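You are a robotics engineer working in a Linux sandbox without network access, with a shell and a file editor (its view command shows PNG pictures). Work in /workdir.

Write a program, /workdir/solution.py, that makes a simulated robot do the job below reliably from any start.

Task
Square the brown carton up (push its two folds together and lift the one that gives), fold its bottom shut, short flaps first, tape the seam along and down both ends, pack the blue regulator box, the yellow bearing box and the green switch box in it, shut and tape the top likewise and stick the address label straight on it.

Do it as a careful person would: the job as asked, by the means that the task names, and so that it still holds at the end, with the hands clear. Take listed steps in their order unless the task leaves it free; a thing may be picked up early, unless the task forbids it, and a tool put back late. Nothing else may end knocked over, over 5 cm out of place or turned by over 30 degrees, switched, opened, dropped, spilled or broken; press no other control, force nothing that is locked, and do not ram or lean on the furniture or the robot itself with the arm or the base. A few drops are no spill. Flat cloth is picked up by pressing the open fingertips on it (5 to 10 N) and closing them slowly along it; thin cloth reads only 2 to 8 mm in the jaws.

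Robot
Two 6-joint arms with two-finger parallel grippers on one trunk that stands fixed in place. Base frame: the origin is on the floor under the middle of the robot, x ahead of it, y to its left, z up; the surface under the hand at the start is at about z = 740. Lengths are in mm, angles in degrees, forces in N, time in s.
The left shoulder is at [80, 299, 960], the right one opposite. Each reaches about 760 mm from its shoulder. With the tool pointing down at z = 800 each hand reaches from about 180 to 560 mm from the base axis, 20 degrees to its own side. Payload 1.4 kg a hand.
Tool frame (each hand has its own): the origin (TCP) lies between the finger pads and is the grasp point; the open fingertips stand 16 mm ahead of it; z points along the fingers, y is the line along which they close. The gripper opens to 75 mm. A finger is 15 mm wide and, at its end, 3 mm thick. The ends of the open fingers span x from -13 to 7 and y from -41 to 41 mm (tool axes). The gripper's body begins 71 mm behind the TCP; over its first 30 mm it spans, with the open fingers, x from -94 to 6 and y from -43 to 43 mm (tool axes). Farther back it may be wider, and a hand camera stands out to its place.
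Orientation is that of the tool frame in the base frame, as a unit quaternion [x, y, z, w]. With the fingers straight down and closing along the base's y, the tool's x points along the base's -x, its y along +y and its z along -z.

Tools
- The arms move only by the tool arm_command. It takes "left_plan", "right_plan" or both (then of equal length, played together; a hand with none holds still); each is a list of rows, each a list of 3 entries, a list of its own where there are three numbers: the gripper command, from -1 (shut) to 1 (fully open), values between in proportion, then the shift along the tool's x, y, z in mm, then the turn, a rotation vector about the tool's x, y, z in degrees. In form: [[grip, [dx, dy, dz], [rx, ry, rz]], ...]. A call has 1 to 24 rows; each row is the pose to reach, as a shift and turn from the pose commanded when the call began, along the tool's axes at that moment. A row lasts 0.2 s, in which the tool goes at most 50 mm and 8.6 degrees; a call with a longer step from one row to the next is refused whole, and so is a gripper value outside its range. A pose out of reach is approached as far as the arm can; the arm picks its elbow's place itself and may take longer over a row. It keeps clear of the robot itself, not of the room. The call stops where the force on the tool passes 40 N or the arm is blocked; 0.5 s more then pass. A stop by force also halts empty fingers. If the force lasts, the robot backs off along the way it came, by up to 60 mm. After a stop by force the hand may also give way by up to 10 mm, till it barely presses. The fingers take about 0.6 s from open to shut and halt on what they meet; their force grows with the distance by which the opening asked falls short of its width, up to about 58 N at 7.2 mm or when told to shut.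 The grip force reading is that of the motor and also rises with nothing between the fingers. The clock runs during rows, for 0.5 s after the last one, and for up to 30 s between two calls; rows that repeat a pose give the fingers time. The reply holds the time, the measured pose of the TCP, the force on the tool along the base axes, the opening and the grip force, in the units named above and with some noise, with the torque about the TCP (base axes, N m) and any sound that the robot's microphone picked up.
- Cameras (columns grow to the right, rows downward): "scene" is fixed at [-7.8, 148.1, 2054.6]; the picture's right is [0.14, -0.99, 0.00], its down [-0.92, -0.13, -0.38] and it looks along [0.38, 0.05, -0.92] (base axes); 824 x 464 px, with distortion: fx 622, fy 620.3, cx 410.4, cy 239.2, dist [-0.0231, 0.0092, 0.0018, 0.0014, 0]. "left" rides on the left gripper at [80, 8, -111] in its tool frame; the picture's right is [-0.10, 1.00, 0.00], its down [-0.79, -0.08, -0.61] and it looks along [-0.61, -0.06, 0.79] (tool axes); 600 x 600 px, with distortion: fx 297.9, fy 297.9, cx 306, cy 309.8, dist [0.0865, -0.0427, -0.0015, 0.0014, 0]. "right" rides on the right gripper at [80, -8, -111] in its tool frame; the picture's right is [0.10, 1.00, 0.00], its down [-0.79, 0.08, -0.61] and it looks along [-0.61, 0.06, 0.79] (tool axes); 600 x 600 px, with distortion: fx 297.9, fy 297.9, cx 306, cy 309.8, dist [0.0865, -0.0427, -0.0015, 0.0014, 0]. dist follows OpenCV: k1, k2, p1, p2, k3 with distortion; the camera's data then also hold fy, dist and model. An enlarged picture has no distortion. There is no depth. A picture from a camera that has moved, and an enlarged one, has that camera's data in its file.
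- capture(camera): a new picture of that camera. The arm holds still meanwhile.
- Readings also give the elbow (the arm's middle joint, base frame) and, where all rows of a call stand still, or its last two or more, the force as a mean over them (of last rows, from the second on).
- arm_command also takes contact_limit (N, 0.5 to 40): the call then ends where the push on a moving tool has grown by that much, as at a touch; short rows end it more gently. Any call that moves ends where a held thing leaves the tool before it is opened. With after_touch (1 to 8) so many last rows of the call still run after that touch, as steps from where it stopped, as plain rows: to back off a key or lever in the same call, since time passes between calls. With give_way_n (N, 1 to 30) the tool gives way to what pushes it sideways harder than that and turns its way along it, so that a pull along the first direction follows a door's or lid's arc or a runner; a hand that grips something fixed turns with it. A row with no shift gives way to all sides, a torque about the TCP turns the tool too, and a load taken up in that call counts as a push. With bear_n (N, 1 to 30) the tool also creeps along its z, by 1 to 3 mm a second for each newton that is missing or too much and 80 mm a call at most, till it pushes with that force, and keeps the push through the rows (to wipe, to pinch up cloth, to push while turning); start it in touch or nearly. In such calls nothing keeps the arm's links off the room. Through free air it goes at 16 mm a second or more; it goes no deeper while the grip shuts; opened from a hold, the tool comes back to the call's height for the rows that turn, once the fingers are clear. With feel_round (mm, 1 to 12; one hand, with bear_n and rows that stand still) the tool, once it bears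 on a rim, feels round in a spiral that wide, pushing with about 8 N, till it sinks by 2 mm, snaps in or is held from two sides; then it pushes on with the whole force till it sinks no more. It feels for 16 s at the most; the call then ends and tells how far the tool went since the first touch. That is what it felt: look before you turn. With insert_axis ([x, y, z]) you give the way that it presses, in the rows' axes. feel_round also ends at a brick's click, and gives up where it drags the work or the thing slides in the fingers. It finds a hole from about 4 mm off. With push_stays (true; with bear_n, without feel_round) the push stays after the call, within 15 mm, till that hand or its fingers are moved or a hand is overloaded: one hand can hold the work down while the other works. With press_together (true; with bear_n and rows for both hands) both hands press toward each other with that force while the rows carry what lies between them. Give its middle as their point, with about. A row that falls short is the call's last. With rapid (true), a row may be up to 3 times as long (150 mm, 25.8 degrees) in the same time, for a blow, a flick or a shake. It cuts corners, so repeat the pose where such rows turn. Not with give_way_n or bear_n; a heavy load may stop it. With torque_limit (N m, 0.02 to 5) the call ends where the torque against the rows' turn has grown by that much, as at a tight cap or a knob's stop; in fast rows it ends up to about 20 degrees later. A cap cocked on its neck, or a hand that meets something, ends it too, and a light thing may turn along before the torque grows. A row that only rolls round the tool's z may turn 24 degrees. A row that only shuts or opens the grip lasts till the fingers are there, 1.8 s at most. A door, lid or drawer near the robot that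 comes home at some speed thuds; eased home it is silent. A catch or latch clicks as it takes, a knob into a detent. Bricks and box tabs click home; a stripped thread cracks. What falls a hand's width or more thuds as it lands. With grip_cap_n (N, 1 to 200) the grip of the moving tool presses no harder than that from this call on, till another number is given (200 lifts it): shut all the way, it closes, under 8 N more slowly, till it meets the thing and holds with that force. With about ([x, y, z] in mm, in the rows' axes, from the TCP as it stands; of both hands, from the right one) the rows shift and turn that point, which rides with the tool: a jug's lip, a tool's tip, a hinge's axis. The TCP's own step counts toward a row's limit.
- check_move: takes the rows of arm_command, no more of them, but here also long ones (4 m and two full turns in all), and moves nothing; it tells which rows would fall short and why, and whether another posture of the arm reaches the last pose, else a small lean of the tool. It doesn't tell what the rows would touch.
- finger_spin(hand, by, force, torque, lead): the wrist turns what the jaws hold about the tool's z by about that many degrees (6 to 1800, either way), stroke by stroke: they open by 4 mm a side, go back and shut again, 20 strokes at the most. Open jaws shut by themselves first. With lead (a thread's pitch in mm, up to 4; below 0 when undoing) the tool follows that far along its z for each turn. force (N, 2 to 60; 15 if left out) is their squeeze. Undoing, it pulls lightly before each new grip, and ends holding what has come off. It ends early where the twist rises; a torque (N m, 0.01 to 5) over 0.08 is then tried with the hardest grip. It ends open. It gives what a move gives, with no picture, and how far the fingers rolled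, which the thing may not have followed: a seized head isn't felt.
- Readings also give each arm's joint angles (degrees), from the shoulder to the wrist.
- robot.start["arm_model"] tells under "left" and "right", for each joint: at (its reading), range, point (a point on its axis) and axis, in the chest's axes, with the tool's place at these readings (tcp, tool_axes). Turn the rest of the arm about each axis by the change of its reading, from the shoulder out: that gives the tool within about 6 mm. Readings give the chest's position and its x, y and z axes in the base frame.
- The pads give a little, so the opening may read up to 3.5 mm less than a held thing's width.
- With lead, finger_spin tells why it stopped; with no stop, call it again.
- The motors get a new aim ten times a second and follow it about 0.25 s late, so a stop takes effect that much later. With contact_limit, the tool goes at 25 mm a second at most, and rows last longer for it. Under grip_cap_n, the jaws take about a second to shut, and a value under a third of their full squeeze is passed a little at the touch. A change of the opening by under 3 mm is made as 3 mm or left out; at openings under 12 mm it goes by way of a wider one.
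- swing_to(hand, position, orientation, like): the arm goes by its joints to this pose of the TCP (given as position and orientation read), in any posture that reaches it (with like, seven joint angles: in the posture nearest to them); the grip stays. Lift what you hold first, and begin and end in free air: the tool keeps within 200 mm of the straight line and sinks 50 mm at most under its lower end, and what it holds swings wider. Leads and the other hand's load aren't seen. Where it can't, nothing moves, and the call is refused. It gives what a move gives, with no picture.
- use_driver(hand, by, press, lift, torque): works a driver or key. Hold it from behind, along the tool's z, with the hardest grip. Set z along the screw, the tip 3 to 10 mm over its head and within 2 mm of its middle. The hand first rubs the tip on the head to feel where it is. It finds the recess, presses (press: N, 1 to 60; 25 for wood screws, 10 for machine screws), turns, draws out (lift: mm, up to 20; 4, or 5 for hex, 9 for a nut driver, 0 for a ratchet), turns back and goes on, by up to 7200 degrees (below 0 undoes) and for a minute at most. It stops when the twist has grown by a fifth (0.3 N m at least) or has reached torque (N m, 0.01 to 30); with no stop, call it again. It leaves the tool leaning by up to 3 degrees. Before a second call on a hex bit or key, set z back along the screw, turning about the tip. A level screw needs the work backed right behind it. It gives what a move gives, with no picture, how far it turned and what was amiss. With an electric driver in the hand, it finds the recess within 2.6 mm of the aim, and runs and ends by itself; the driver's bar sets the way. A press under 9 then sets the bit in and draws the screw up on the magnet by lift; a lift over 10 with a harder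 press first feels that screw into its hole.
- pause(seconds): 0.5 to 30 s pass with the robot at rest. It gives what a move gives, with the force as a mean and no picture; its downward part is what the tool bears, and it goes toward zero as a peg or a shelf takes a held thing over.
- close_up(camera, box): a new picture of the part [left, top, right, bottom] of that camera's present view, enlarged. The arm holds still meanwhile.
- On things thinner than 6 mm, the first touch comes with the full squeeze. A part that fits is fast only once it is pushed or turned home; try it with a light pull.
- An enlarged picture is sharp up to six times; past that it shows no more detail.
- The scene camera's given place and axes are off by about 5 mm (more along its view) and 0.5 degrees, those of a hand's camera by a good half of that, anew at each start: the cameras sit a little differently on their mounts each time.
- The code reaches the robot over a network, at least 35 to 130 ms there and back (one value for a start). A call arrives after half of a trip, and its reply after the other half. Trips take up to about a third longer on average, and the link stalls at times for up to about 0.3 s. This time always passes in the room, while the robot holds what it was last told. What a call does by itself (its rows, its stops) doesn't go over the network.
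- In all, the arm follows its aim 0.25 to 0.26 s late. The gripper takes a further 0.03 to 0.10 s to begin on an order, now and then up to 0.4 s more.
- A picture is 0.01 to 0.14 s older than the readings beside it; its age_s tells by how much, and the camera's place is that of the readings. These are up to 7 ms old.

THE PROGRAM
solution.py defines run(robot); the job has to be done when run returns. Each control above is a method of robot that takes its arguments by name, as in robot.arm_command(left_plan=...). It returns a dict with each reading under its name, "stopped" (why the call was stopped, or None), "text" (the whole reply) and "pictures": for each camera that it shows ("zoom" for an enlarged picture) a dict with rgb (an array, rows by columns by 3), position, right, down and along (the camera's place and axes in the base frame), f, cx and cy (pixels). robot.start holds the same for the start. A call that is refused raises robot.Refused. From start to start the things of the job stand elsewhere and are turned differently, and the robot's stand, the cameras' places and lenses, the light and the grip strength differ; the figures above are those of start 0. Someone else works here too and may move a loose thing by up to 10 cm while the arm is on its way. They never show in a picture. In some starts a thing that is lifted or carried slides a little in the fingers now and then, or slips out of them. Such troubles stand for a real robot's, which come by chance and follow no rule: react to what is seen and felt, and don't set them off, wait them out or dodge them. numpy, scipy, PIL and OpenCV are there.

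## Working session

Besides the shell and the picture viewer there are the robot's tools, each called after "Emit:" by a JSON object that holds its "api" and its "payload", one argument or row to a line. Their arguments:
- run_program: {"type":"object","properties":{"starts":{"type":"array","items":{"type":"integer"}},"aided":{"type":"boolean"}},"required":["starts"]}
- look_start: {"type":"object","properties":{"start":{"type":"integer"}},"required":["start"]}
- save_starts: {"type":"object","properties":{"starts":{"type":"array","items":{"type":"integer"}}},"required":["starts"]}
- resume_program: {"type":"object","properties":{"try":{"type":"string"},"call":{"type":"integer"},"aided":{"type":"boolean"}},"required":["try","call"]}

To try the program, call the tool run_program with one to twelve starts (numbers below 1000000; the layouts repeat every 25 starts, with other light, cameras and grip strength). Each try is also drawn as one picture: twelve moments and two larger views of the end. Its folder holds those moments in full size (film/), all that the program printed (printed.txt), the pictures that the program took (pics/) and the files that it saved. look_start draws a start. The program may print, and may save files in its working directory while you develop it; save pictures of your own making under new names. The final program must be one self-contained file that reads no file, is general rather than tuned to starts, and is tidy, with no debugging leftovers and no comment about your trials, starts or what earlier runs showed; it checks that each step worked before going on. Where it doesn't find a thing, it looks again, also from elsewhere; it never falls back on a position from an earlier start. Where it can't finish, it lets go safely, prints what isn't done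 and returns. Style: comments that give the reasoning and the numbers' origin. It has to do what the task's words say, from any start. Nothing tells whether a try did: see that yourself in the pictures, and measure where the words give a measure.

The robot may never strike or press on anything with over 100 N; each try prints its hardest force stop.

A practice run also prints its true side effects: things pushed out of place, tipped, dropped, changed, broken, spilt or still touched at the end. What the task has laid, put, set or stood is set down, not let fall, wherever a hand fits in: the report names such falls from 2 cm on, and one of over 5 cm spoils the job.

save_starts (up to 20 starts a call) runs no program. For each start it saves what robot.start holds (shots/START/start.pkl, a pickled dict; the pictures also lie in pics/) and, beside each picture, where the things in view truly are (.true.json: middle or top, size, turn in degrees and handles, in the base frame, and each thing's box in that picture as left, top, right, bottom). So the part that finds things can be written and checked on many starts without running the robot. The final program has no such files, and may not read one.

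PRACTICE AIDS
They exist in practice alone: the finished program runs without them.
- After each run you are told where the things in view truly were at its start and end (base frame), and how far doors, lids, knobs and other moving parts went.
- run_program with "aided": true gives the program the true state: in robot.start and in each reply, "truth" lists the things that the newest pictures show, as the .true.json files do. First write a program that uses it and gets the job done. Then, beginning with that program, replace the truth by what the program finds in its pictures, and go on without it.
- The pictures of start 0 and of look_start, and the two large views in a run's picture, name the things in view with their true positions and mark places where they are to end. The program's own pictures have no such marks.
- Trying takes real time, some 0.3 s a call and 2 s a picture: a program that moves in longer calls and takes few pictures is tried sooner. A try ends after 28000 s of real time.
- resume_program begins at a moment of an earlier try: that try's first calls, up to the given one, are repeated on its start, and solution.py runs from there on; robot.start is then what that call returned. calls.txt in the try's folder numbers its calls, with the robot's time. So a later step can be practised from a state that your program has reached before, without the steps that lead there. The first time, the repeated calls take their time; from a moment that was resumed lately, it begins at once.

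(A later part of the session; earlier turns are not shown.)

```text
truly, at the start (base frame, mm): blue regulator box middle [488.0, 485.0, 760.0], turned -70.0 degrees; brown carton inside top [460.0, 175.0, 828.0], turned -90.0 degrees; yellow bearing box middle [688.0, 211.0, 755.0], turned -159.0 degrees; green switch box middle [622.0, 488.0, 757.0], turned 67.0 degrees; address label middle [740.0, -60.0, 815.0], turned -90.0 degrees; brown carton back bottom flap middle [411.0, 5.0, 752.0], turned to 0.0 degrees (shut 90.0, open 0.0); brown carton right bottom flap middle [415.0, -30.0, 745.0], turned to -0.0 degrees (shut 90.0, open 0.0); brown carton left bottom flap middle [415.0, 210.0, 749.0], turned to 0.0 degrees (shut 90.0, open 0.0); brown carton back wall middle [505.0, 5.0, 752.0], turned to 178.0 degrees (shut 90.0, open 0.0); brown carton front bottom flap middle [411.0, 175.0, 742.0], turned to 0.0 degrees (shut 90.0, open 0.0); brown carton left wall middle [505.0, 210.0, 749.0], turned to 2.0 degrees (shut 90.0, open 0.0); brown carton back top flap middle [599.0, 5.0, 752.0], turned to 0.0 degrees (shut 90.0, open 0.0); red tape gun middle [549.0, -246.0, 769.0], turned 10.0 degrees; brown carton left top flap middle [595.0, 210.0, 749.0], turned to 0.0 degrees (shut 90.0, open 0.0); brown carton front top flap middle [599.0, 175.0, 742.0], turned to 0.0 degrees (shut 90.0, open 0.0)
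truly, at the end (base frame, mm): brown carton middle [498.0, 230.0, 792.0], turned -90.0 degrees; address label middle [370.0, 231.0, 845.0], turned 0.0 degrees; brown carton back top flap middle [368.0, 225.0, 843.0], turned to 90.2 degrees (shut 90.0, open 0.0); brown carton left top flap middle [412.0, 306.0, 838.0], turned to 92.0 degrees (shut 90.0, open 0.0); brown carton back wall middle [325.0, 225.0, 792.0], turned to 91.2 degrees (shut 90.0, open 0.0); brown carton front top flap middle [455.0, 229.0, 843.0], turned to 90.3 degrees (shut 90.0, open 0.0); brown carton right top flap middle [411.0, 149.0, 839.0], turned to 90.2 degrees (shut 90.0, open 0.0); brown carton left wall middle [411.0, 349.0, 792.0], turned to 88.8 degrees (shut 90.0, open 0.0); brown carton back bottom flap middle [368.0, 225.0, 742.0], turned to 90.0 degrees (shut 90.0, open 0.0); brown carton right wall middle [412.0, 106.0, 792.0], turned to 88.8 degrees (shut 90.0, open 0.0); red tape gun middle [557.0, -256.0, 769.0], turned 10.0 degrees
truly, parts that move: brown carton back bottom flap turns from 90 (shut) to 0 (open) degrees: 0 at the start, -12.8 to 90.4 on the way, 90 at the end; brown carton right bottom flap turns from 90 (shut) to 0 (open) degrees: -0 at the start, -0 to 150.6 on the way, 89.7 at the end; brown carton left bottom flap turns from 90 (shut) to 0 (open) degrees: 0 at the start, 0 to 152.5 on the way, 89.7 at the end; brown carton back wall turns from 90 (shut) to 0 (open) degrees: 178 at the start, 45 to 178 on the way, 91.2 at the end; brown carton front bottom flap turns from 90 (shut) to 0 (open) degrees: 0 at the start, -1.4 to 90.4 on the way, 90 at the end; brown carton left wall turns from 90 (shut) to 0 (open) degrees: 2 at the start, 2 to 135 on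 the way, 88.8 at the end; brown carton back top flap turns from 90 (shut) to 0 (open) degrees: 0 at the start, -1.6 to 90.4 on the way, 90.2 at the end; brown carton left top flap turns from 90 (shut) to 0 (open) degrees: 0 at the start, -0.8 to 153.1 on the way, 92 at the end
pack: the green switch box has been moved

start 35: the program ran to its end; ended at 1593 s after 895 calls; force stops 1, the hardest at 40 N; side effects: none; picture: runs/081_start35/film.png
truly, at the start (base frame, mm): brown carton middle [455.0, 225.0, 742.0], turned -90.0 degrees; blue regulator box middle [449.0, 550.0, 760.0], turned 69.0 degrees; brown carton inside top [410.0, 225.0, 828.0], turned -90.0 degrees; yellow bearing box middle [328.0, 417.0, 755.0], turned -65.0 degrees; green switch box middle [583.0, 416.0, 757.0], turned 159.0 degrees; address label middle [690.0, -10.0, 815.0], turned -90.0 degrees; brown carton back bottom flap middle [361.0, 55.0, 752.0], turned to 0.0 degrees (shut 90.0, open 0.0); brown carton back wall middle [455.0, 55.0, 752.0], turned to 178.0 degrees (shut 90.0, open 0.0); brown carton left bottom flap middle [365.0, 260.0, 749.0], turned to 0.0 degrees (shut 90.0, open 0.0); brown carton front bottom flap middle [361.0, 225.0, 742.0], turned to 0.0 degrees (shut 90.0, open 0.0); brown carton left wall middle [455.0, 260.0, 749.0], turned to 2.0 degrees (shut 90.0, open 0.0); brown carton back top flap middle [549.0, 55.0, 752.0], turned to 0.0 degrees (shut 90.0, open 0.0); red tape gun middle [499.0, -196.0, 769.0], turned 10.0 degrees; brown carton left top flap middle [545.0, 260.0, 749.0], turned to 0.0 degrees (shut 90.0, open 0.0); brown carton front top flap middle [549.0, 225.0, 742.0], turned to 0.0 degrees (shut 90.0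, open 0.0)
truly, at the end (base frame, mm): brown carton middle [500.0, 224.0, 792.0], turned -91.0 degrees; address label middle [370.0, 225.0, 845.0], turned -1.0 degrees; brown carton back top flap middle [369.0, 221.0, 843.0], turned to 90.1 degrees (shut 90.0, open 0.0); brown carton left top flap middle [415.0, 301.0, 838.0], turned to 91.6 degrees (shut 90.0, open 0.0); brown carton back wall middle [326.0, 222.0, 792.0], turned to 91.6 degrees (shut 90.0, open 0.0); brown carton front top flap middle [456.0, 225.0, 843.0], turned to 90.3 degrees (shut 90.0, open 0.0); brown carton right top flap middle [411.0, 144.0, 839.0], turned to 90.3 degrees (shut 90.0, open 0.0); brown carton left wall middle [414.0, 345.0, 792.0], turned to 88.4 degrees (shut 90.0, open 0.0); brown carton back bottom flap middle [369.0, 221.0, 742.0], turned to 90.0 degrees (shut 90.0, open 0.0); brown carton right wall middle [411.0, 101.0, 792.0], turned to 88.4 degrees (shut 90.0, open 0.0); red tape gun middle [495.0, -201.0, 769.0], turned 10.0 degrees
truly, parts that move: brown carton back bottom flap turns from 90 (shut) to 0 (open) degrees: 0 at the start, -12.5 to 90.3 on the way, 90 at the end; brown carton back wall turns from 90 (shut) to 0 (open) degrees: 178 at the start, 45 to 178 on the way, 91.6 at the end; brown carton left bottom flap turns from 90 (shut) to 0 (open) degrees: 0 at the start, 0 to 152.9 on the way, 89.7 at the end; brown carton front bottom flap turns from 90 (shut) to 0 (open) degrees: 0 at the start, 0 to 90.4 on the way, 90 at the end; brown carton left wall turns from 90 (shut) to 0 (open) degrees: 2 at the start, 2 to 135 on the way, 88.4 at the end; brown carton back top flap turns from 90 (shut) to 0 (open) degrees: 0 at the start, -1.6 to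 90.3 on the way, 90.1 at the end; brown carton left top flap turns from 90 (shut) to 0 (open) degrees: 0 at the start, -0.5 to 152.3 on the way, 91.6 at the end; brown carton front top flap turns from 90 (shut) to 0 (open) degrees: 0 at the start, 0 to 90.4 on the way, 90.3 at the end
pack: the arm stopped: stopped in row 1 (left hand): the force on the tool passed its limit at 40 N (the readings are from after the stop); the commanded pose is now the measured one

start 37: the program ran to its end; ended at 1687 s after 897 calls; force stops 0; side effects: none; picture: runs/081_start37/film.png
truly, at the start (base frame, mm): blue regulator box middle [617.0, 525.0, 760.0], turned 84.0 degrees; brown carton inside top [451.0, 336.0, 828.0], turned -117.0 degrees; yellow bearing box middle [675.0, 432.0, 755.0], turned 85.0 degrees; green switch box middle [410.0, 519.0, 757.0], turned 2.0 degrees; address label middle [725.0, -22.0, 815.0], turned -92.0 degrees; brown carton right bottom flap middle [318.0, 174.0, 745.0], turned to -0.0 degrees (shut 90.0, open 0.0); brown carton right wall middle [398.0, 133.0, 745.0], turned to 2.0 degrees (shut 90.0, open 0.0); brown carton back bottom flap middle [331.0, 207.0, 752.0], turned to 0.0 degrees (shut 90.0, open 0.0); brown carton back wall middle [414.0, 165.0, 752.0], turned to 178.0 degrees (shut 90.0, open 0.0); brown carton right top flap middle [479.0, 93.0, 745.0], turned to -0.0 degrees (shut 90.0, open 0.0); brown carton back top flap middle [498.0, 122.0, 752.0], turned to 0.0 degrees (shut 90.0, open 0.0); red tape gun middle [499.0, -169.0, 769.0], turned 21.0 degrees; brown carton left bottom flap middle [427.0, 388.0, 749.0], turned to 0.0 degrees (shut 90.0, open 0.0); brown carton front bottom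 flap middle [407.0, 359.0, 742.0], turned to 0.0 degrees (shut 90.0, open 0.0); brown carton left wall middle [507.0, 348.0, 749.0], turned to 2.0 degrees (shut 90.0, open 0.0); brown carton front top flap middle [575.0, 274.0, 742.0], turned to 0.0 degrees (shut 90.0, open 0.0)
truly, at the end (base frame, mm): brown carton middle [502.0, 224.0, 792.0], turned -90.0 degrees; address label middle [371.0, 224.0, 845.0], turned -1.0 degrees; brown carton back top flap middle [371.0, 221.0, 843.0], turned to 90.2 degrees (shut 90.0, open 0.0); brown carton left top flap middle [416.0, 301.0, 838.0], turned to 91.7 degrees (shut 90.0, open 0.0); brown carton back wall middle [328.0, 221.0, 792.0], turned to 91.3 degrees (shut 90.0, open 0.0); brown carton front top flap middle [459.0, 225.0, 843.0], turned to 90.2 degrees (shut 90.0, open 0.0); brown carton right top flap middle [414.0, 144.0, 839.0], turned to 90.5 degrees (shut 90.0, open 0.0); brown carton left wall middle [415.0, 345.0, 792.0], turned to 88.7 degrees (shut 90.0, open 0.0); brown carton back bottom flap middle [371.0, 221.0, 742.0], turned to 90.0 degrees (shut 90.0, open 0.0); brown carton right wall middle [415.0, 101.0, 792.0], turned to 88.7 degrees (shut 90.0, open 0.0); red tape gun middle [491.0, -176.0, 769.0], turned 21.0 degrees
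truly, parts that move: brown carton right bottom flap turns from 90 (shut) to 0 (open) degrees: -0 at the start, -0 to 149.8 on the way, 89.7 at the end; brown carton right wall turns from 90 (shut) to 0 (open) degrees: 2 at the start, 2 to 135 on the way, 88.7 at the end; brown carton back bottom flap turns from 90 (shut) to 0 (open) degrees: 0 at the start, -12.7 to 90.4 on the way, 90 at the end; brown carton back wall turns from 90 (shut) to 0 (open) degrees: 178 at the start, 45 to 178 on the way, 91.3 at the end; brown carton right top flap turns from 90 (shut) to 0 (open) degrees: -0 at the start, -0 to 150.1 on the way, 90.5 at the end; brown carton back top flap turns from 90 (shut) to 0 (open) degrees: 0 at the start, -1.6 to 90.4 on the way, 90.2 at the end; brown carton left bottom flap turns from 90 (shut) to 0 (open) degrees: 0 at the start, 0 to 153.6 on the way, 89.7 at the end; brown carton front bottom flap turns from 90 (shut) to 0 (open) degrees: 0 at the start, -1.4 to 90.4 on the way, 90 at the end

start 39: the program ran to its end; ended at 1524 s after 847 calls; force stops 0; side effects: none; picture: runs/081_start39/film.png
truly, at the start (base frame, mm): brown carton middle [477.0, 150.0, 742.0], turned -82.0 degrees; blue regulator box middle [294.0, 389.0, 760.0], turned 112.0 degrees; brown carton inside top [433.0, 144.0, 828.0], turned -82.0 degrees; yellow bearing box middle [452.0, 474.0, 755.0], turned 107.0 degrees; green switch box middle [540.0, 398.0, 757.0], turned -144.0 degrees; address label middle [686.0, -78.0, 815.0], turned -94.0 degrees; brown carton back bottom flap middle [406.0, -31.0, 752.0], turned to 0.0 degrees (shut 90.0, open 0.0); brown carton left bottom flap middle [383.0, 173.0, 749.0], turned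 to 0.0 degrees (shut 90.0, open 0.0); brown carton right bottom flap middle [415.0, -65.0, 745.0], turned to -0.0 degrees (shut 90.0, open 0.0); brown carton left wall middle [472.0, 185.0, 749.0], turned to 2.0 degrees (shut 90.0, open 0.0); brown carton front bottom flap middle [384.0, 138.0, 742.0], turned to 0.0 degrees (shut 90.0, open 0.0); brown carton back wall middle [499.0, -19.0, 752.0], turned to 178.0 degrees (shut 90.0, open 0.0); brown carton left top flap middle [562.0, 196.0, 749.0], turned to 0.0 degrees (shut 90.0, open 0.0); red tape gun middle [420.0, -239.0, 769.0], turned 14.0 degrees; brown carton front top flap middle [570.0, 162.0, 742.0], turned to 0.0 degrees (shut 90.0, open 0.0); brown carton back top flap middle [592.0, -6.0, 752.0], turned to 0.0 degrees (shut 90.0, open 0.0)
truly, at the end (base frame, mm): brown carton middle [503.0, 223.0, 792.0], turned -90.0 degrees; address label middle [374.0, 229.0, 845.0], turned -1.0 degrees; brown carton back top flap middle [373.0, 221.0, 843.0], turned to 90.2 degrees (shut 90.0, open 0.0); brown carton left top flap middle [417.0, 301.0, 838.0], turned to 92.2 degrees (shut 90.0, open 0.0); brown carton back wall middle [330.0, 221.0, 792.0], turned to 90.8 degrees (shut 90.0, open 0.0); brown carton front top flap middle [460.0, 223.0, 843.0], turned to 90.3 degrees (shut 90.0, open 0.0); brown carton right top flap middle [416.0, 144.0, 839.0], turned to 90.5 degrees (shut 90.0, open 0.0); brown carton left wall middle [416.0, 344.0, 792.0], turned to 89.2 degrees (shut 90.0, open 0.0); red tape gun middle [414.0, -238.0, 769.0], turned 13.0 degrees; brown carton right wall middle [416.0, 100.0, 792.0], turned to 89.2 degrees (shut 90.0, open 0.0)
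truly, parts that move: brown carton back bottom flap turns from 90 (shut) to 0 (open) degrees: 0 at the start, -13 to 90.4 on the way, 90 at the end; brown carton left bottom flap turns from 90 (shut) to 0 (open) degrees: 0 at the start, -0.1 to 152.2 on the way, 89.7 at the end; brown carton right bottom flap turns from 90 (shut) to 0 (open) degrees: -0 at the start, -0 to 150.1 on the way, 89.7 at the end; brown carton left wall turns from 90 (shut) to 0 (open) degrees: 2 at the start, 2 to 135 on the way, 89.2 at the end; brown carton front bottom flap turns from 90 (shut) to 0 (open) degrees: 0 at the start, -0.2 to 90.4 on the way, 90 at the end; brown carton back wall turns from 90 (shut) to 0 (open) degrees: 178 at the start, 45 to 178 on the way, 90.8 at the end; brown carton left top flap turns from 90 (shut) to 0 (open) degrees: 0 at the start, -1.6 to 153.1 on the way, 92.2 at the end; brown carton front top flap turns from 90 (shut) to 0 (open) degrees: 0 at the start, 0 to 90.4 on the way, 90.3 at the end

start 46: the program ran to its end; ended at 1664 s after 929 calls; force stops 0; side effects: none; picture: runs/081_start46/film.png
truly, at the start (base frame, mm): brown carton middle [455.0, 275.0, 742.0], turned -90.0 degrees; blue regulator box middle [385.0, 535.0, 760.0], turned 139.0 degrees; brown carton inside top [410.0, 275.0, 828.0], turned -90.0 degrees; yellow bearing box middle [634.0, 413.0, 755.0], turned 7.0 degrees; green switch box middle [631.0, 235.0, 757.0], turned -80.0 degrees; address label middle [690.0, 40.0, 815.0], turned -90.0 degrees; brown carton left bottom flap middle [365.0, 310.0, 749.0], turned to 0.0 degrees (shut 90.0, open 0.0); brown carton front bottom flap middle [361.0, 275.0, 742.0], turned to 0.0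 degrees (shut 90.0, open 0.0); brown carton left wall middle [455.0, 310.0, 749.0], turned to 2.0 degrees (shut 90.0, open 0.0); red tape gun middle [499.0, -146.0, 769.0], turned 10.0 degrees; brown carton left top flap middle [545.0, 310.0, 749.0], turned to 0.0 degrees (shut 90.0, open 0.0); brown carton back bottom flap middle [361.0, 105.0, 752.0], turned to 0.0 degrees (shut 90.0, open 0.0); brown carton front top flap middle [549.0, 275.0, 742.0], turned to 0.0 degrees (shut 90.0, open 0.0); brown carton back wall middle [455.0, 105.0, 752.0], turned to 178.0 degrees (shut 90.0, open 0.0); brown carton right bottom flap middle [365.0, 70.0, 745.0], turned to -0.0 degrees (shut 90.0, open 0.0)
truly, at the end (base frame, mm): brown carton middle [482.0, 230.0, 792.0], turned -89.0 degrees; address label middle [353.0, 228.0, 845.0], turned 1.0 degrees; brown carton back top flap middle [351.0, 227.0, 843.0], turned to 90.3 degrees (shut 90.0, open 0.0); brown carton left top flap middle [393.0, 307.0, 838.0], turned to 92.0 degrees (shut 90.0, open 0.0); brown carton back wall middle [308.0, 226.0, 792.0], turned to 90.1 degrees (shut 90.0, open 0.0); brown carton front top flap middle [438.0, 229.0, 843.0], turned to 90.3 degrees (shut 90.0, open 0.0); brown carton right top flap middle [396.0, 149.0, 839.0], turned to 90.5 degrees (shut 90.0, open 0.0); brown carton left wall middle [392.0, 350.0, 792.0], turned to 89.8 degrees (shut 90.0, open 0.0); brown carton right wall middle [397.0, 106.0, 792.0], turned to 89.8 degrees (shut 90.0, open 0.0); red tape gun middle [496.0, -148.0, 769.0], turned 10.0 degrees
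truly, parts that move: brown carton left bottom flap turns from 90 (shut) to 0 (open) degrees: 0 at the start, 0 to 153 on the way, 89.7 at the end; brown carton front bottom flap turns from 90 (shut) to 0 (open) degrees: 0 at the start, 0 to 90.4 on the way, 90 at the end; brown carton left wall turns from 90 (shut) to 0 (open) degrees: 2 at the start, 2 to 135 on the way, 89.8 at the end; brown carton left top flap turns from 90 (shut) to 0 (open) degrees: 0 at the start, 0 to 152.5 on the way, 92 at the end; brown carton back bottom flap turns from 90 (shut) to 0 (open) degrees: 0 at the start, -12.8 to 90.4 on the way, 90 at the end; brown carton front top flap turns from 90 (shut) to 0 (open) degrees: 0 at the start, -0.1 to 90.4 on the way, 90.3 at the end; brown carton back wall turns from 90 (shut) to 0 (open) degrees: 178 at the start, 45 to 178 on the way, 90.1 at the end; brown carton right bottom flap turns from 90 (shut) to 0 (open) degrees: -0 at the start, -0 to 148.4 on the way, 89.7 at the end
pack: the yellow bearing box has been moved
pack: something is in the left hand's way

start 48: the program ran to its end; ended at 1593 s after 895 calls; force stops 0; side effects: none; picture: runs/081_start48/film.png
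truly, at the start (base frame, mm): brown carton middle [463.0, 139.0, 742.0], turned -85.0 degrees; blue regulator box middle [408.0, 494.0, 760.0], turned 54.0 degrees; brown carton inside top [418.0, 135.0, 828.0], turned -85.0 degrees; yellow bearing box middle [472.0, 391.0, 755.0], turned -160.0 degrees; green switch box middle [538.0, 321.0, 757.0], turned -3.0 degrees; address label middle [752.0, -71.0, 815.0], turned -69.0 degrees; brown carton back bottom flap middle [386.0, -39.0, 752.0], turned to 0.0 degrees (shut 90.0, open 0.0); brown carton right bottom flap middle [393.0, -73.0, 745.0], turned to -0.0 degrees (shut 90.0, open 0.0); brown carton front bottom flap middle [369.0, 130.0, 742.0], turned to 0.0 degrees (shut 90.0, open 0.0); brown carton left bottom flap middle [370.0, 166.0, 749.0], turned to 0.0 degrees (shut 90.0, open 0.0); brown carton back wall middle [479.0, -30.0, 752.0], turned to 178.0 degrees (shut 90.0, open 0.0); brown carton left wall middle [460.0, 174.0, 749.0], turned to 2.0 degrees (shut 90.0, open 0.0); brown carton left top flap middle [549.0, 183.0, 749.0], turned to 0.0 degrees (shut 90.0, open 0.0); red tape gun middle [456.0, -226.0, 769.0], turned 8.0 degrees; brown carton front top flap middle [556.0, 148.0, 742.0], turned to 0.0 degrees (shut 90.0, open 0.0); brown carton back top flap middle [573.0, -21.0, 752.0], turned to 0.0 degrees (shut 90.0, open 0.0)
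truly, at the end (base frame, mm): brown carton middle [502.0, 219.0, 792.0], turned -90.0 degrees; address label middle [368.0, 227.0, 845.0], turned -1.0 degrees; brown carton back top flap middle [372.0, 219.0, 843.0], turned to 90.2 degrees (shut 90.0, open 0.0); brown carton back wall middle [329.0, 220.0, 792.0], turned to 90.2 degrees (shut 90.0, open 0.0); brown carton front top flap middle [459.0, 219.0, 843.0], turned to 90.3 degrees (shut 90.0, open 0.0); brown carton right top flap middle [415.0, 140.0, 839.0], turned to 90.6 degrees (shut 90.0, open 0.0); brown carton left wall middle [416.0, 341.0, 792.0], turned to 89.8 degrees (shut 90.0, open 0.0); brown carton back bottom flap middle [372.0, 219.0, 742.0], turned to 90.0 degrees (shut 90.0, open 0.0); brown carton right wall middle [415.0, 97.0, 792.0], turned to 89.8 degrees (shut 90.0, open 0.0); brown carton right bottom flap middle [415.0, 140.0, 745.0], turned to 89.7 degrees (shut 90.0, open 0.0); red tape gun middle [460.0, -230.0, 769.0], turned 8.0 degrees
truly, parts that move: brown carton back bottom flap turns from 90 (shut) to 0 (open) degrees: 0 at the start, -13.7 to 90.4 on the way, 90 at the end; brown carton right bottom flap turns from 90 (shut) to 0 (open) degrees: -0 at the start, -0 to 150.5 on the way, 89.7 at the end; brown carton front bottom flap turns from 90 (shut) to 0 (open) degrees: 0 at the start, -1.4 to 90.4 on the way, 90 at the end; brown carton left bottom flap turns from 90 (shut) to 0 (open) degrees: 0 at the start, -0.1 to 152.5 on the way, 89.7 at the end; brown carton back wall turns from 90 (shut) to 0 (open) degrees: 178 at the start, 45 to 178 on the way, 90.2 at the end; brown carton left wall turns from 90 (shut) to 0 (open) degrees: 2 at the start, 2 to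 135 on the way, 89.8 at the end; brown carton left top flap turns from 90 (shut) to 0 (open) degrees: 0 at the start, 0 to 152.5 on the way, 91.9 at the end; brown carton front top flap turns from 90 (shut) to 0 (open) degrees: 0 at the start, 0 to 90.4 on the way, 90.3 at the end
pack: the blue regulator box has been moved
pack: the yellow bearing box has been moved
```

```bash
cd /workdir; ls; cat dev/lg.sh; cat dev/build.sh; wc -l src/*.py
```

```text
__pycache__
dev
pics
runs
shots
solution.py
src
src_077
src_079
src_081
start0
tmp
#!/bin/bash
# lg.sh TRY [pattern] : short logs of all starts of a try (default: no move lines)
for d in /workdir/runs/$1_start*; do echo "== $(basename $d)"; if [ -z "$2" ]; then grep -v '^    [0-9]\|^    colour\|roller' $d/log.txt; else grep -E "$2" $d/log.txt; fi | cut -c1-${W:-190} | tail -${N:-60}; done
#!/bin/bash
# build.sh            -> final solution.py ; build.sh 'dict(until=5)' [extra.py] -> dev build
cd /workdir; cat src/[a-g]_*.py > solution.py
if [ -n "$1" ]; then cat dev/overlay.py >> solution.py; echo "OPT.update($1)" >> solution.py; [ -n "$2" ] && cat $2 >> solution.py; fi
python3 -m py_compile solution.py && python3 -m pyflakes solution.py 2>/dev/null | grep -v "imported but unused\|redefinition" | head
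  119 src/a_geometry.py
  333 src/b_arms.py
  376 src/c_vision.py
  209 src/d_things.py
  156 src/e_job.py
  795 src/f_steps.py
   40 src/g_run.py
 2028 total
```

```bash
cd /workdir; ls -d */ | head -50; ls runs 2>/dev/null | tail -30
```

```text
__pycache__/
dev/
pics/
runs/
shots/
src/
src_077/
src_079/
src_081/
start0/
tmp/
077_start2
077_start9
078_start9
079_start27
079_start29
079_start34
079_start36
079_start38
079_start42
079_start44
079_start45
079_start47
079_start49
080_start16
080_start17
080_start2
080_start34
080_start47
081_start25
081_start26
081_start28
081_start30
081_start31
081_start32
081_start33
081_start35
081_start37
081_start39
081_start46
081_start48
```

```bash
cd /workdir; W=200 dev/lg.sh 081 '##|!!|packed'; ls runs/081_start25 | head -30; ls runs/081_start25/film
```

```text
== 081_start25
     !! 172 the right forearm leant on something, up to 4 N
     !! 173 the right forearm leant on something, up to 4 N
     !! 275 heard: rip
     !! 277 heard: rip
     !! 281 heard: rip, rip, rip
     !! 284 heard: rip, rip, rip
     !! 286 heard: rip, snap
     !! 288 heard: rip, snap
     !! 372 heard: rip
     !! 374 heard: rip
     !! 378 heard: rip, rip, rip
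     !! 381 heard: rip, rip, rip
     !! 383 heard: rip, snap
     !! 385 heard: rip, snap
  packed board 0.0 off 1.2 TRUE [-31.1  -3.5  26. ]
  packed board 0.06 off 0.8 TRUE [-37.   -2.4  61. ]
  packed board 0.06 off 0.2 TRUE [34.   0.4 21. ]
     !! 559 the left forearm leant on something, up to 6 N
     !! 660 heard: rip
     !! 661 heard: rip, snap, rip
     !! 663 heard: rip
     !! 667 heard: rip, rip, rip
     !! 670 heard: rip, rip, rip
     !! 672 heard: snap
     !! 757 heard: rip
     !! 758 heard: rip, snap, rip
     !! 760 heard: rip
     !! 764 heard: rip, rip, rip
     !! 767 heard: rip, rip, rip
     !! 769 heard: rip, snap
== 081_start26
     !! 192 the right forearm leant on something, up to 5 N
     !! 294 heard: rip
     !! 297 heard: rip
     !! 300 heard: rip, rip, rip
     !! 303 heard: rip, rip, rip
     !! 305 heard: rip, snap
     !! 391 heard: rip
     !! 394 heard: rip
     !! 397 heard: rip, rip, rip
     !! 400 heard: rip, rip, rip
     !! 402 heard: rip, snap
  packed board 0.0 off 0.0 TRUE [-32.  -2.  26.]
  packed board 0.0 off -1.3 TRUE [-34.   4.  60.]
  packed board 0.11 off 1.1 TRUE [36.  1. 22.]
     !! 575 the left forearm leant on something, up to 6 N
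     !! 577 the left forearm leant on something, up to 4 N
     !! 676 heard: rip
     !! 677 heard: rip, snap, rip
     !! 679 heard: rip
     !! 683 heard: rip, rip, rip
     !! 686 heard: rip, rip, rip
     !! 688 heard: rip, snap
     !! 773 heard: rip
     !! 774 heard: rip, snap, rip
     !! 776 heard: rip
     !! 783 heard: snap
     !! 785 heard: rip, snap
== 081_start28
     !! 187 the right forearm leant on something, up to 5 N
     !! 289 heard: rip
     !! 292 heard: rip
     !! 295 heard: rip, rip, rip
     !! 298 heard: rip, rip, rip
     !! 300 heard: snap
     !! 302 heard: rip, snap
     !! 386 heard: rip
     !! 388 heard: rip
     !! 391 heard: rip
     !! 392 heard: rip, rip
     !! 395 heard: rip, rip, rip
     !! 397 heard: rip, snap
     !! 399 heard: rip, snap
  packed board 0.0 off 1.5 TRUE [-32.   -0.1  27. ]
  packed board 0.12 off -0.1 TRUE [-33.9  -3.6  62. ]
  packed board 0.0 off -1.0 TRUE [36.   0.6 21. ]
     !! 605 the left forearm leant on something, up to 7 N
     !! 607 the left forearm leant on something, up to 4 N
     !! 706 heard: rip
     !! 707 heard: rip, snap, rip
     !! 709 heard: rip
     !! 713 heard: rip, rip, rip
     !! 716 heard: rip, rip
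     !! 718 heard: rip, snap
     !! 803 heard: rip
     !! 804 heard: rip, snap, rip
     !! 806 heard: rip
     !! 810 heard: rip, rip, rip
     !! 813 heard: rip, rip, rip
     !! 815 heard: rip, snap
== 081_start30
     !! 289 heard: rip
     !! 291 heard: rip
     !! 295 heard: rip
     !! 298 heard: snap
     !! 300 heard: rip, snap
     !! 302 heard: rip, snap
  ## tape: the tape does not take hold
     !! 453 heard: rip
     !! 455 heard: rip
     !! 459 heard: rip, rip, rip
     !! 462 heard: rip, rip, rip
     !! 464 heard: rip, snap
     !! 466 heard: rip, snap
  packed board 0.0 off -0.0 TRUE [-31.   1.  26.]
  packed board 0.0 off 2.0 TRUE [-32.   3.  61.]
  packed board 0.0 off 1.1 TRUE [38.  2. 21.]
     !! 679 the left forearm leant on something, up to 5 N
     !! 680 the left forearm leant on something, up to 5 N
     !! 681 the left forearm leant on something, up to 4 N
     !! 780 heard: rip
     !! 781 heard: rip, snap, rip
     !! 783 heard: rip
     !! 787 heard: rip, rip, rip
     !! 790 heard: rip, rip, rip
     !! 792 heard: rip, snap
     !! 877 heard: rip
     !! 878 heard: rip, snap, rip
     !! 880 heard: rip
     !! 884 heard: rip, rip, rip
     !! 887 heard: rip, rip, rip
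     !! 889 heard: rip, snap
     !! 930 stopped in row 1 (right hand): the force on the tool passed its limit at 40 N (the readings are from after the stop); the commanded pose is now the measured one
  ## peel_label: the arm stopped: stopped in row 1 (right hand): the force on the tool passed its limit at 40 N (the readings are from after the stop); the commanded pose is now the measured one
== 081_start31
     !! 289 heard: rip
     !! 291 heard: rip
     !! 294 heard: rip, rip
     !! 297 heard: rip, rip, rip
     !! 299 heard: snap
     !! 301 heard: rip, snap
     !! 385 heard: rip
     !! 387 heard: rip
     !! 390 heard: rip, rip, rip
     !! 393 heard: rip, rip, rip
     !! 395 heard: rip, snap
     !! 397 heard: rip, snap
  packed board 0.0 off 1.4 TRUE [-30.   -2.5  26. ]
  packed board 0.07 off 0.1 TRUE [-36.   -1.6  61. ]
  packed board 0.0 off 2.7 TRUE [38.  -0.3 21. ]
     !! 579 the left forearm leant on something, up to 4 N
     !! 680 heard: rip
     !! 681 heard: snap, rip
     !! 683 heard: rip
     !! 686 heard: rip, rip, rip
     !! 689 heard: rip, rip, rip
     !! 691 heard: snap
     !! 776 heard: rip
     !! 777 heard: snap, rip
     !! 779 heard: rip
     !! 782 heard: rip, rip
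     !! 785 heard: rip, rip
     !! 787 heard: snap
== 081_start32
     !! 173 the right forearm leant on something, up to 5 N
     !! 275 heard: rip
     !! 278 heard: rip
     !! 281 heard: rip, rip, rip
     !! 284 heard: rip, rip, rip
     !! 286 heard: rip, snap
     !! 288 heard: rip, snap
     !! 372 heard: rip
     !! 374 heard: rip
     !! 378 heard: rip, rip, rip
     !! 381 heard: rip, rip, rip
     !! 383 heard: rip, snap
     !! 385 heard: rip, snap
  packed board 0.0 off 1.1 TRUE [-34.   0.  27.]
  packed board 0.0 off 2.6 TRUE [-37.  -2.  62.]
  packed board 0.03 off 1.3 TRUE [37.   1.4 21. ]
     !! 605 the left forearm leant on something, up to 6 N
     !! 606 the left forearm leant on something, up to 5 N
     !! 607 the left forearm leant on something, up to 5 N
     !! 654 stopped in row 23 (left hand): the arm was blocked (hand on something outside); the commanded pose is now the measured one
  ## fold_long_flap: the arm stopped: stopped in row 23 (left hand): the arm was blocked (hand on something outside); the commanded pose is now the measured one
     !! 707 heard: rip
     !! 708 heard: rip, snap, rip
     !! 710 heard: rip
     !! 714 heard: rip, rip, rip
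     !! 717 heard: rip, rip, rip
     !! 719 heard: rip, snap
     !! 804 heard: rip
     !! 805 heard: rip, snap, rip
     !! 807 heard: rip
     !! 811 heard: rip, rip, rip
     !! 814 heard: rip, rip, rip
     !! 816 heard: rip, snap
== 081_start33
     !! 284 heard: rip
     !! 286 heard: rip
     !! 290 heard: rip, rip, rip
     !! 293 heard: rip, rip, rip
     !! 295 heard: rip, snap
     !! 297 heard: rip, snap
     !! 388 heard: rip
     !! 390 heard: rip
     !! 394 heard: rip, rip, rip
     !! 397 heard: rip, rip, rip
     !! 399 heard: rip, snap
     !! 401 heard: rip, snap
  packed board 0.0 off 2.0 TRUE [-34.   -1.6  26. ]
  packed board 0.01 off 0.9 TRUE [-37.   -0.6  61. ]
  ## pack: the green switch box has been moved
  packed board 0.08 off 0.9 TRUE [33.   1.6 22. ]
     !! 652 the left forearm leant on something, up to 6 N
     !! 653 the left forearm leant on something, up to 4 N
     !! 654 the left forearm leant on something, up to 4 N
     !! 760 heard: rip
     !! 761 heard: rip, snap, rip
     !! 763 heard: rip
     !! 767 heard: rip, rip, rip
     !! 770 heard: rip, rip, rip
     !! 772 heard: snap
     !! 864 heard: rip
     !! 865 heard: rip, snap, rip
     !! 867 heard: rip
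     !! 870 heard: rip
     !! 871 heard: rip, rip
     !! 874 heard: rip, rip, rip
     !! 876 heard: rip, snap
== 081_start35
     !! 173 the right forearm leant on something, up to 4 N
     !! 275 heard: rip
     !! 277 heard: rip
     !! 281 heard: rip, rip, rip
     !! 284 heard: rip, rip, rip
     !! 286 heard: rip, snap
     !! 288 heard: rip, snap
     !! 372 heard: rip
     !! 374 heard: rip
     !! 377 heard: rip, rip, rip
     !! 380 heard: rip, rip, rip
     !! 382 heard: rip, snap
  packed board 0.0 off -0.3 TRUE [-31.1   0.9  26. ]
  packed board 0.0 off 0.5 TRUE [-33.2   3.8  61. ]
     !! 531 stopped in row 1 (left hand): the force on the tool passed its limit at 40 N (the readings are from after the stop); the commanded pose is now the measured one
  ## pack: the arm stopped: stopped in row 1 (left hand): the force on the tool passed its limit at 40 N (the readings are from after the stop); the commanded pose is now the measured one
  packed board 0.0 off 0.1 TRUE [38.9  4.4 21. ]
     !! 585 the left forearm leant on something, up to 6 N
     !! 686 heard: rip
     !! 687 heard: snap, rip
     !! 689 heard: rip
     !! 693 heard: rip, rip, rip
     !! 696 heard: rip, rip, rip
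     !! 698 heard: snap
     !! 783 heard: rip
     !! 784 heard: snap, rip
     !! 789 heard: rip, rip, rip
     !! 792 heard: rip, rip, rip
     !! 794 heard: rip, snap
== 081_start37
     !! 290 heard: rip
     !! 292 heard: rip
     !! 296 heard: rip, rip, rip
     !! 299 heard: rip, rip, rip
     !! 301 heard: rip, snap
     !! 303 heard: rip, snap
     !! 387 heard: rip
     !! 389 heard: rip
     !! 393 heard: rip, rip, rip
     !! 396 heard: rip, rip, rip
     !! 398 heard: rip, snap
  packed board 0.0 off 0.4 TRUE [-32.    2.4  27. ]
  packed board 0.06 off 0.0 TRUE [-35.1   4.4  62. ]
  packed board 0.0 off 0.5 TRUE [37.   2.6 21. ]
     !! 587 the left forearm leant on something, up to 8 N
     !! 589 the left forearm leant on something, up to 4 N
     !! 688 heard: rip
     !! 689 heard: rip, snap, rip
     !! 691 heard: rip
     !! 694 heard: rip, rip, rip
     !! 697 heard: rip, rip, rip
     !! 699 heard: snap
     !! 784 heard: rip
     !! 785 heard: rip, snap, rip
     !! 787 heard: rip
     !! 791 heard: rip, rip, rip
     !! 794 heard: rip, rip, rip
     !! 796 heard: rip, snap
== 081_start39
     !! 173 the right forearm leant on something, up to 5 N
     !! 275 heard: rip
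     !! 277 heard: rip
     !! 281 heard: rip, rip, rip
     !! 284 heard: rip, rip, rip
     !! 286 heard: snap
     !! 288 heard: rip, snap
     !! 372 heard: rip
     !! 374 heard: rip
     !! 378 heard: rip, rip, rip
     !! 381 heard: rip, rip, rip
     !! 383 heard: snap
  packed board 0.0 off -0.6 TRUE [-30.  -1.  26.]
  packed board 0.01 off 1.7 TRUE [-35.   -1.2  61. ]
  packed board 0.0 off 3.2 TRUE [37.   0.3 22. ]
     !! 537 the left forearm leant on something, up to 7 N
     !! 638 heard: rip
     !! 639 heard: rip, snap, rip
     !! 641 heard: rip
     !! 645 heard: rip, rip, rip
     !! 648 heard: rip, rip, rip
     !! 650 heard: snap
     !! 735 heard: rip
     !! 736 heard: rip, snap, rip
     !! 738 heard: rip
     !! 741 heard: rip
     !! 742 heard: rip, rip
     !! 745 heard: rip, rip, rip
     !! 747 heard: rip, snap
== 081_start46
     !! 274 heard: rip
     !! 276 heard: rip
     !! 280 heard: rip, rip, rip
     !! 283 heard: rip, rip, rip
     !! 285 heard: rip, snap
     !! 371 heard: rip
     !! 373 heard: rip
     !! 377 heard: rip, rip, rip
     !! 380 heard: rip, rip, rip
     !! 382 heard: rip, snap
  packed board 0.0 off 0.2 TRUE [-33.   1.  26.]
  ## pack: the yellow bearing box has been moved
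  packed board 0.0 off 0.1 TRUE [-33.   3.  61.]
  ## pack: something is in the left hand's way
  packed board 0.0 off 1.6 TRUE [40.  1. 21.]
     !! 618 the left forearm leant on something, up to 7 N
     !! 619 the left forearm leant on something, up to 5 N
     !! 620 the left forearm leant on something, up to 6 N
     !! 719 heard: rip
     !! 720 heard: snap, rip
     !! 722 heard: rip
     !! 726 heard: rip, rip, rip
     !! 729 heard: rip, rip
     !! 731 heard: rip, snap
     !! 816 heard: rip
     !! 817 heard: rip, snap, rip
     !! 819 heard: rip
     !! 823 heard: rip, rip, rip
     !! 826 heard: rip, rip
     !! 828 heard: rip, snap
== 081_start48
     !! 178 the right forearm leant on something, up to 5 N
     !! 280 heard: rip
     !! 282 heard: rip
     !! 286 heard: rip, rip, rip
     !! 289 heard: rip, rip, rip
     !! 291 heard: rip, snap
     !! 293 heard: rip, snap
     !! 377 heard: rip
     !! 379 heard: rip
     !! 383 heard: rip, rip, rip
     !! 386 heard: rip, rip, rip
     !! 388 heard: snap
     !! 390 heard: rip, snap
  ## pack: the blue regulator box has been moved
  packed board 0.0 off 0.7 TRUE [-31.   -0.1  27. ]
  ## pack: the yellow bearing box has been moved
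  packed board 0.09 off 0.4 TRUE [-35.   -1.2  62. ]
  packed board 0.04 off 1.8 TRUE [35.  -0.8 23. ]
     !! 585 the left forearm leant on something, up to 6 N
     !! 686 heard: rip
     !! 687 heard: rip, snap, rip
     !! 689 heard: rip
     !! 693 heard: rip, rip, rip
     !! 696 heard: rip, rip, rip
     !! 698 heard: rip, snap
     !! 783 heard: rip
     !! 784 heard: rip, snap, rip
     !! 786 heard: rip
     !! 790 heard: rip, rip, rip
     !! 793 heard: rip, rip, rip
     !! 795 heard: rip, snap
cal0035.pkl
cal0105.pkl
calls.txt
film
film.png
in0489.jpg
in0515.jpg
in0546.jpg
log.txt
mark0001.pkl
mark0009.pkl
mark0036.pkl
mark0043.pkl
mark0060.pkl
mark0064.pkl
mark0076.pkl
mark0082.pkl
mark0106.pkl
mark0121.pkl
mark0126.pkl
mark0140.pkl
mark0146.pkl
mark0160.pkl
mark0166.pkl
mark0176.pkl
mark0181.pkl
mark0192.pkl
mark0209.pkl
mark0215.pkl
mark0226.pkl
00_0s.png
01_55s.png
02_113s.png
03_191s.png
04_310s.png
05_489s.png
06_662s.png
07_840s.png
08_1038s.png
09_1216s.png
10_1402s.png
11_1610s.png
```

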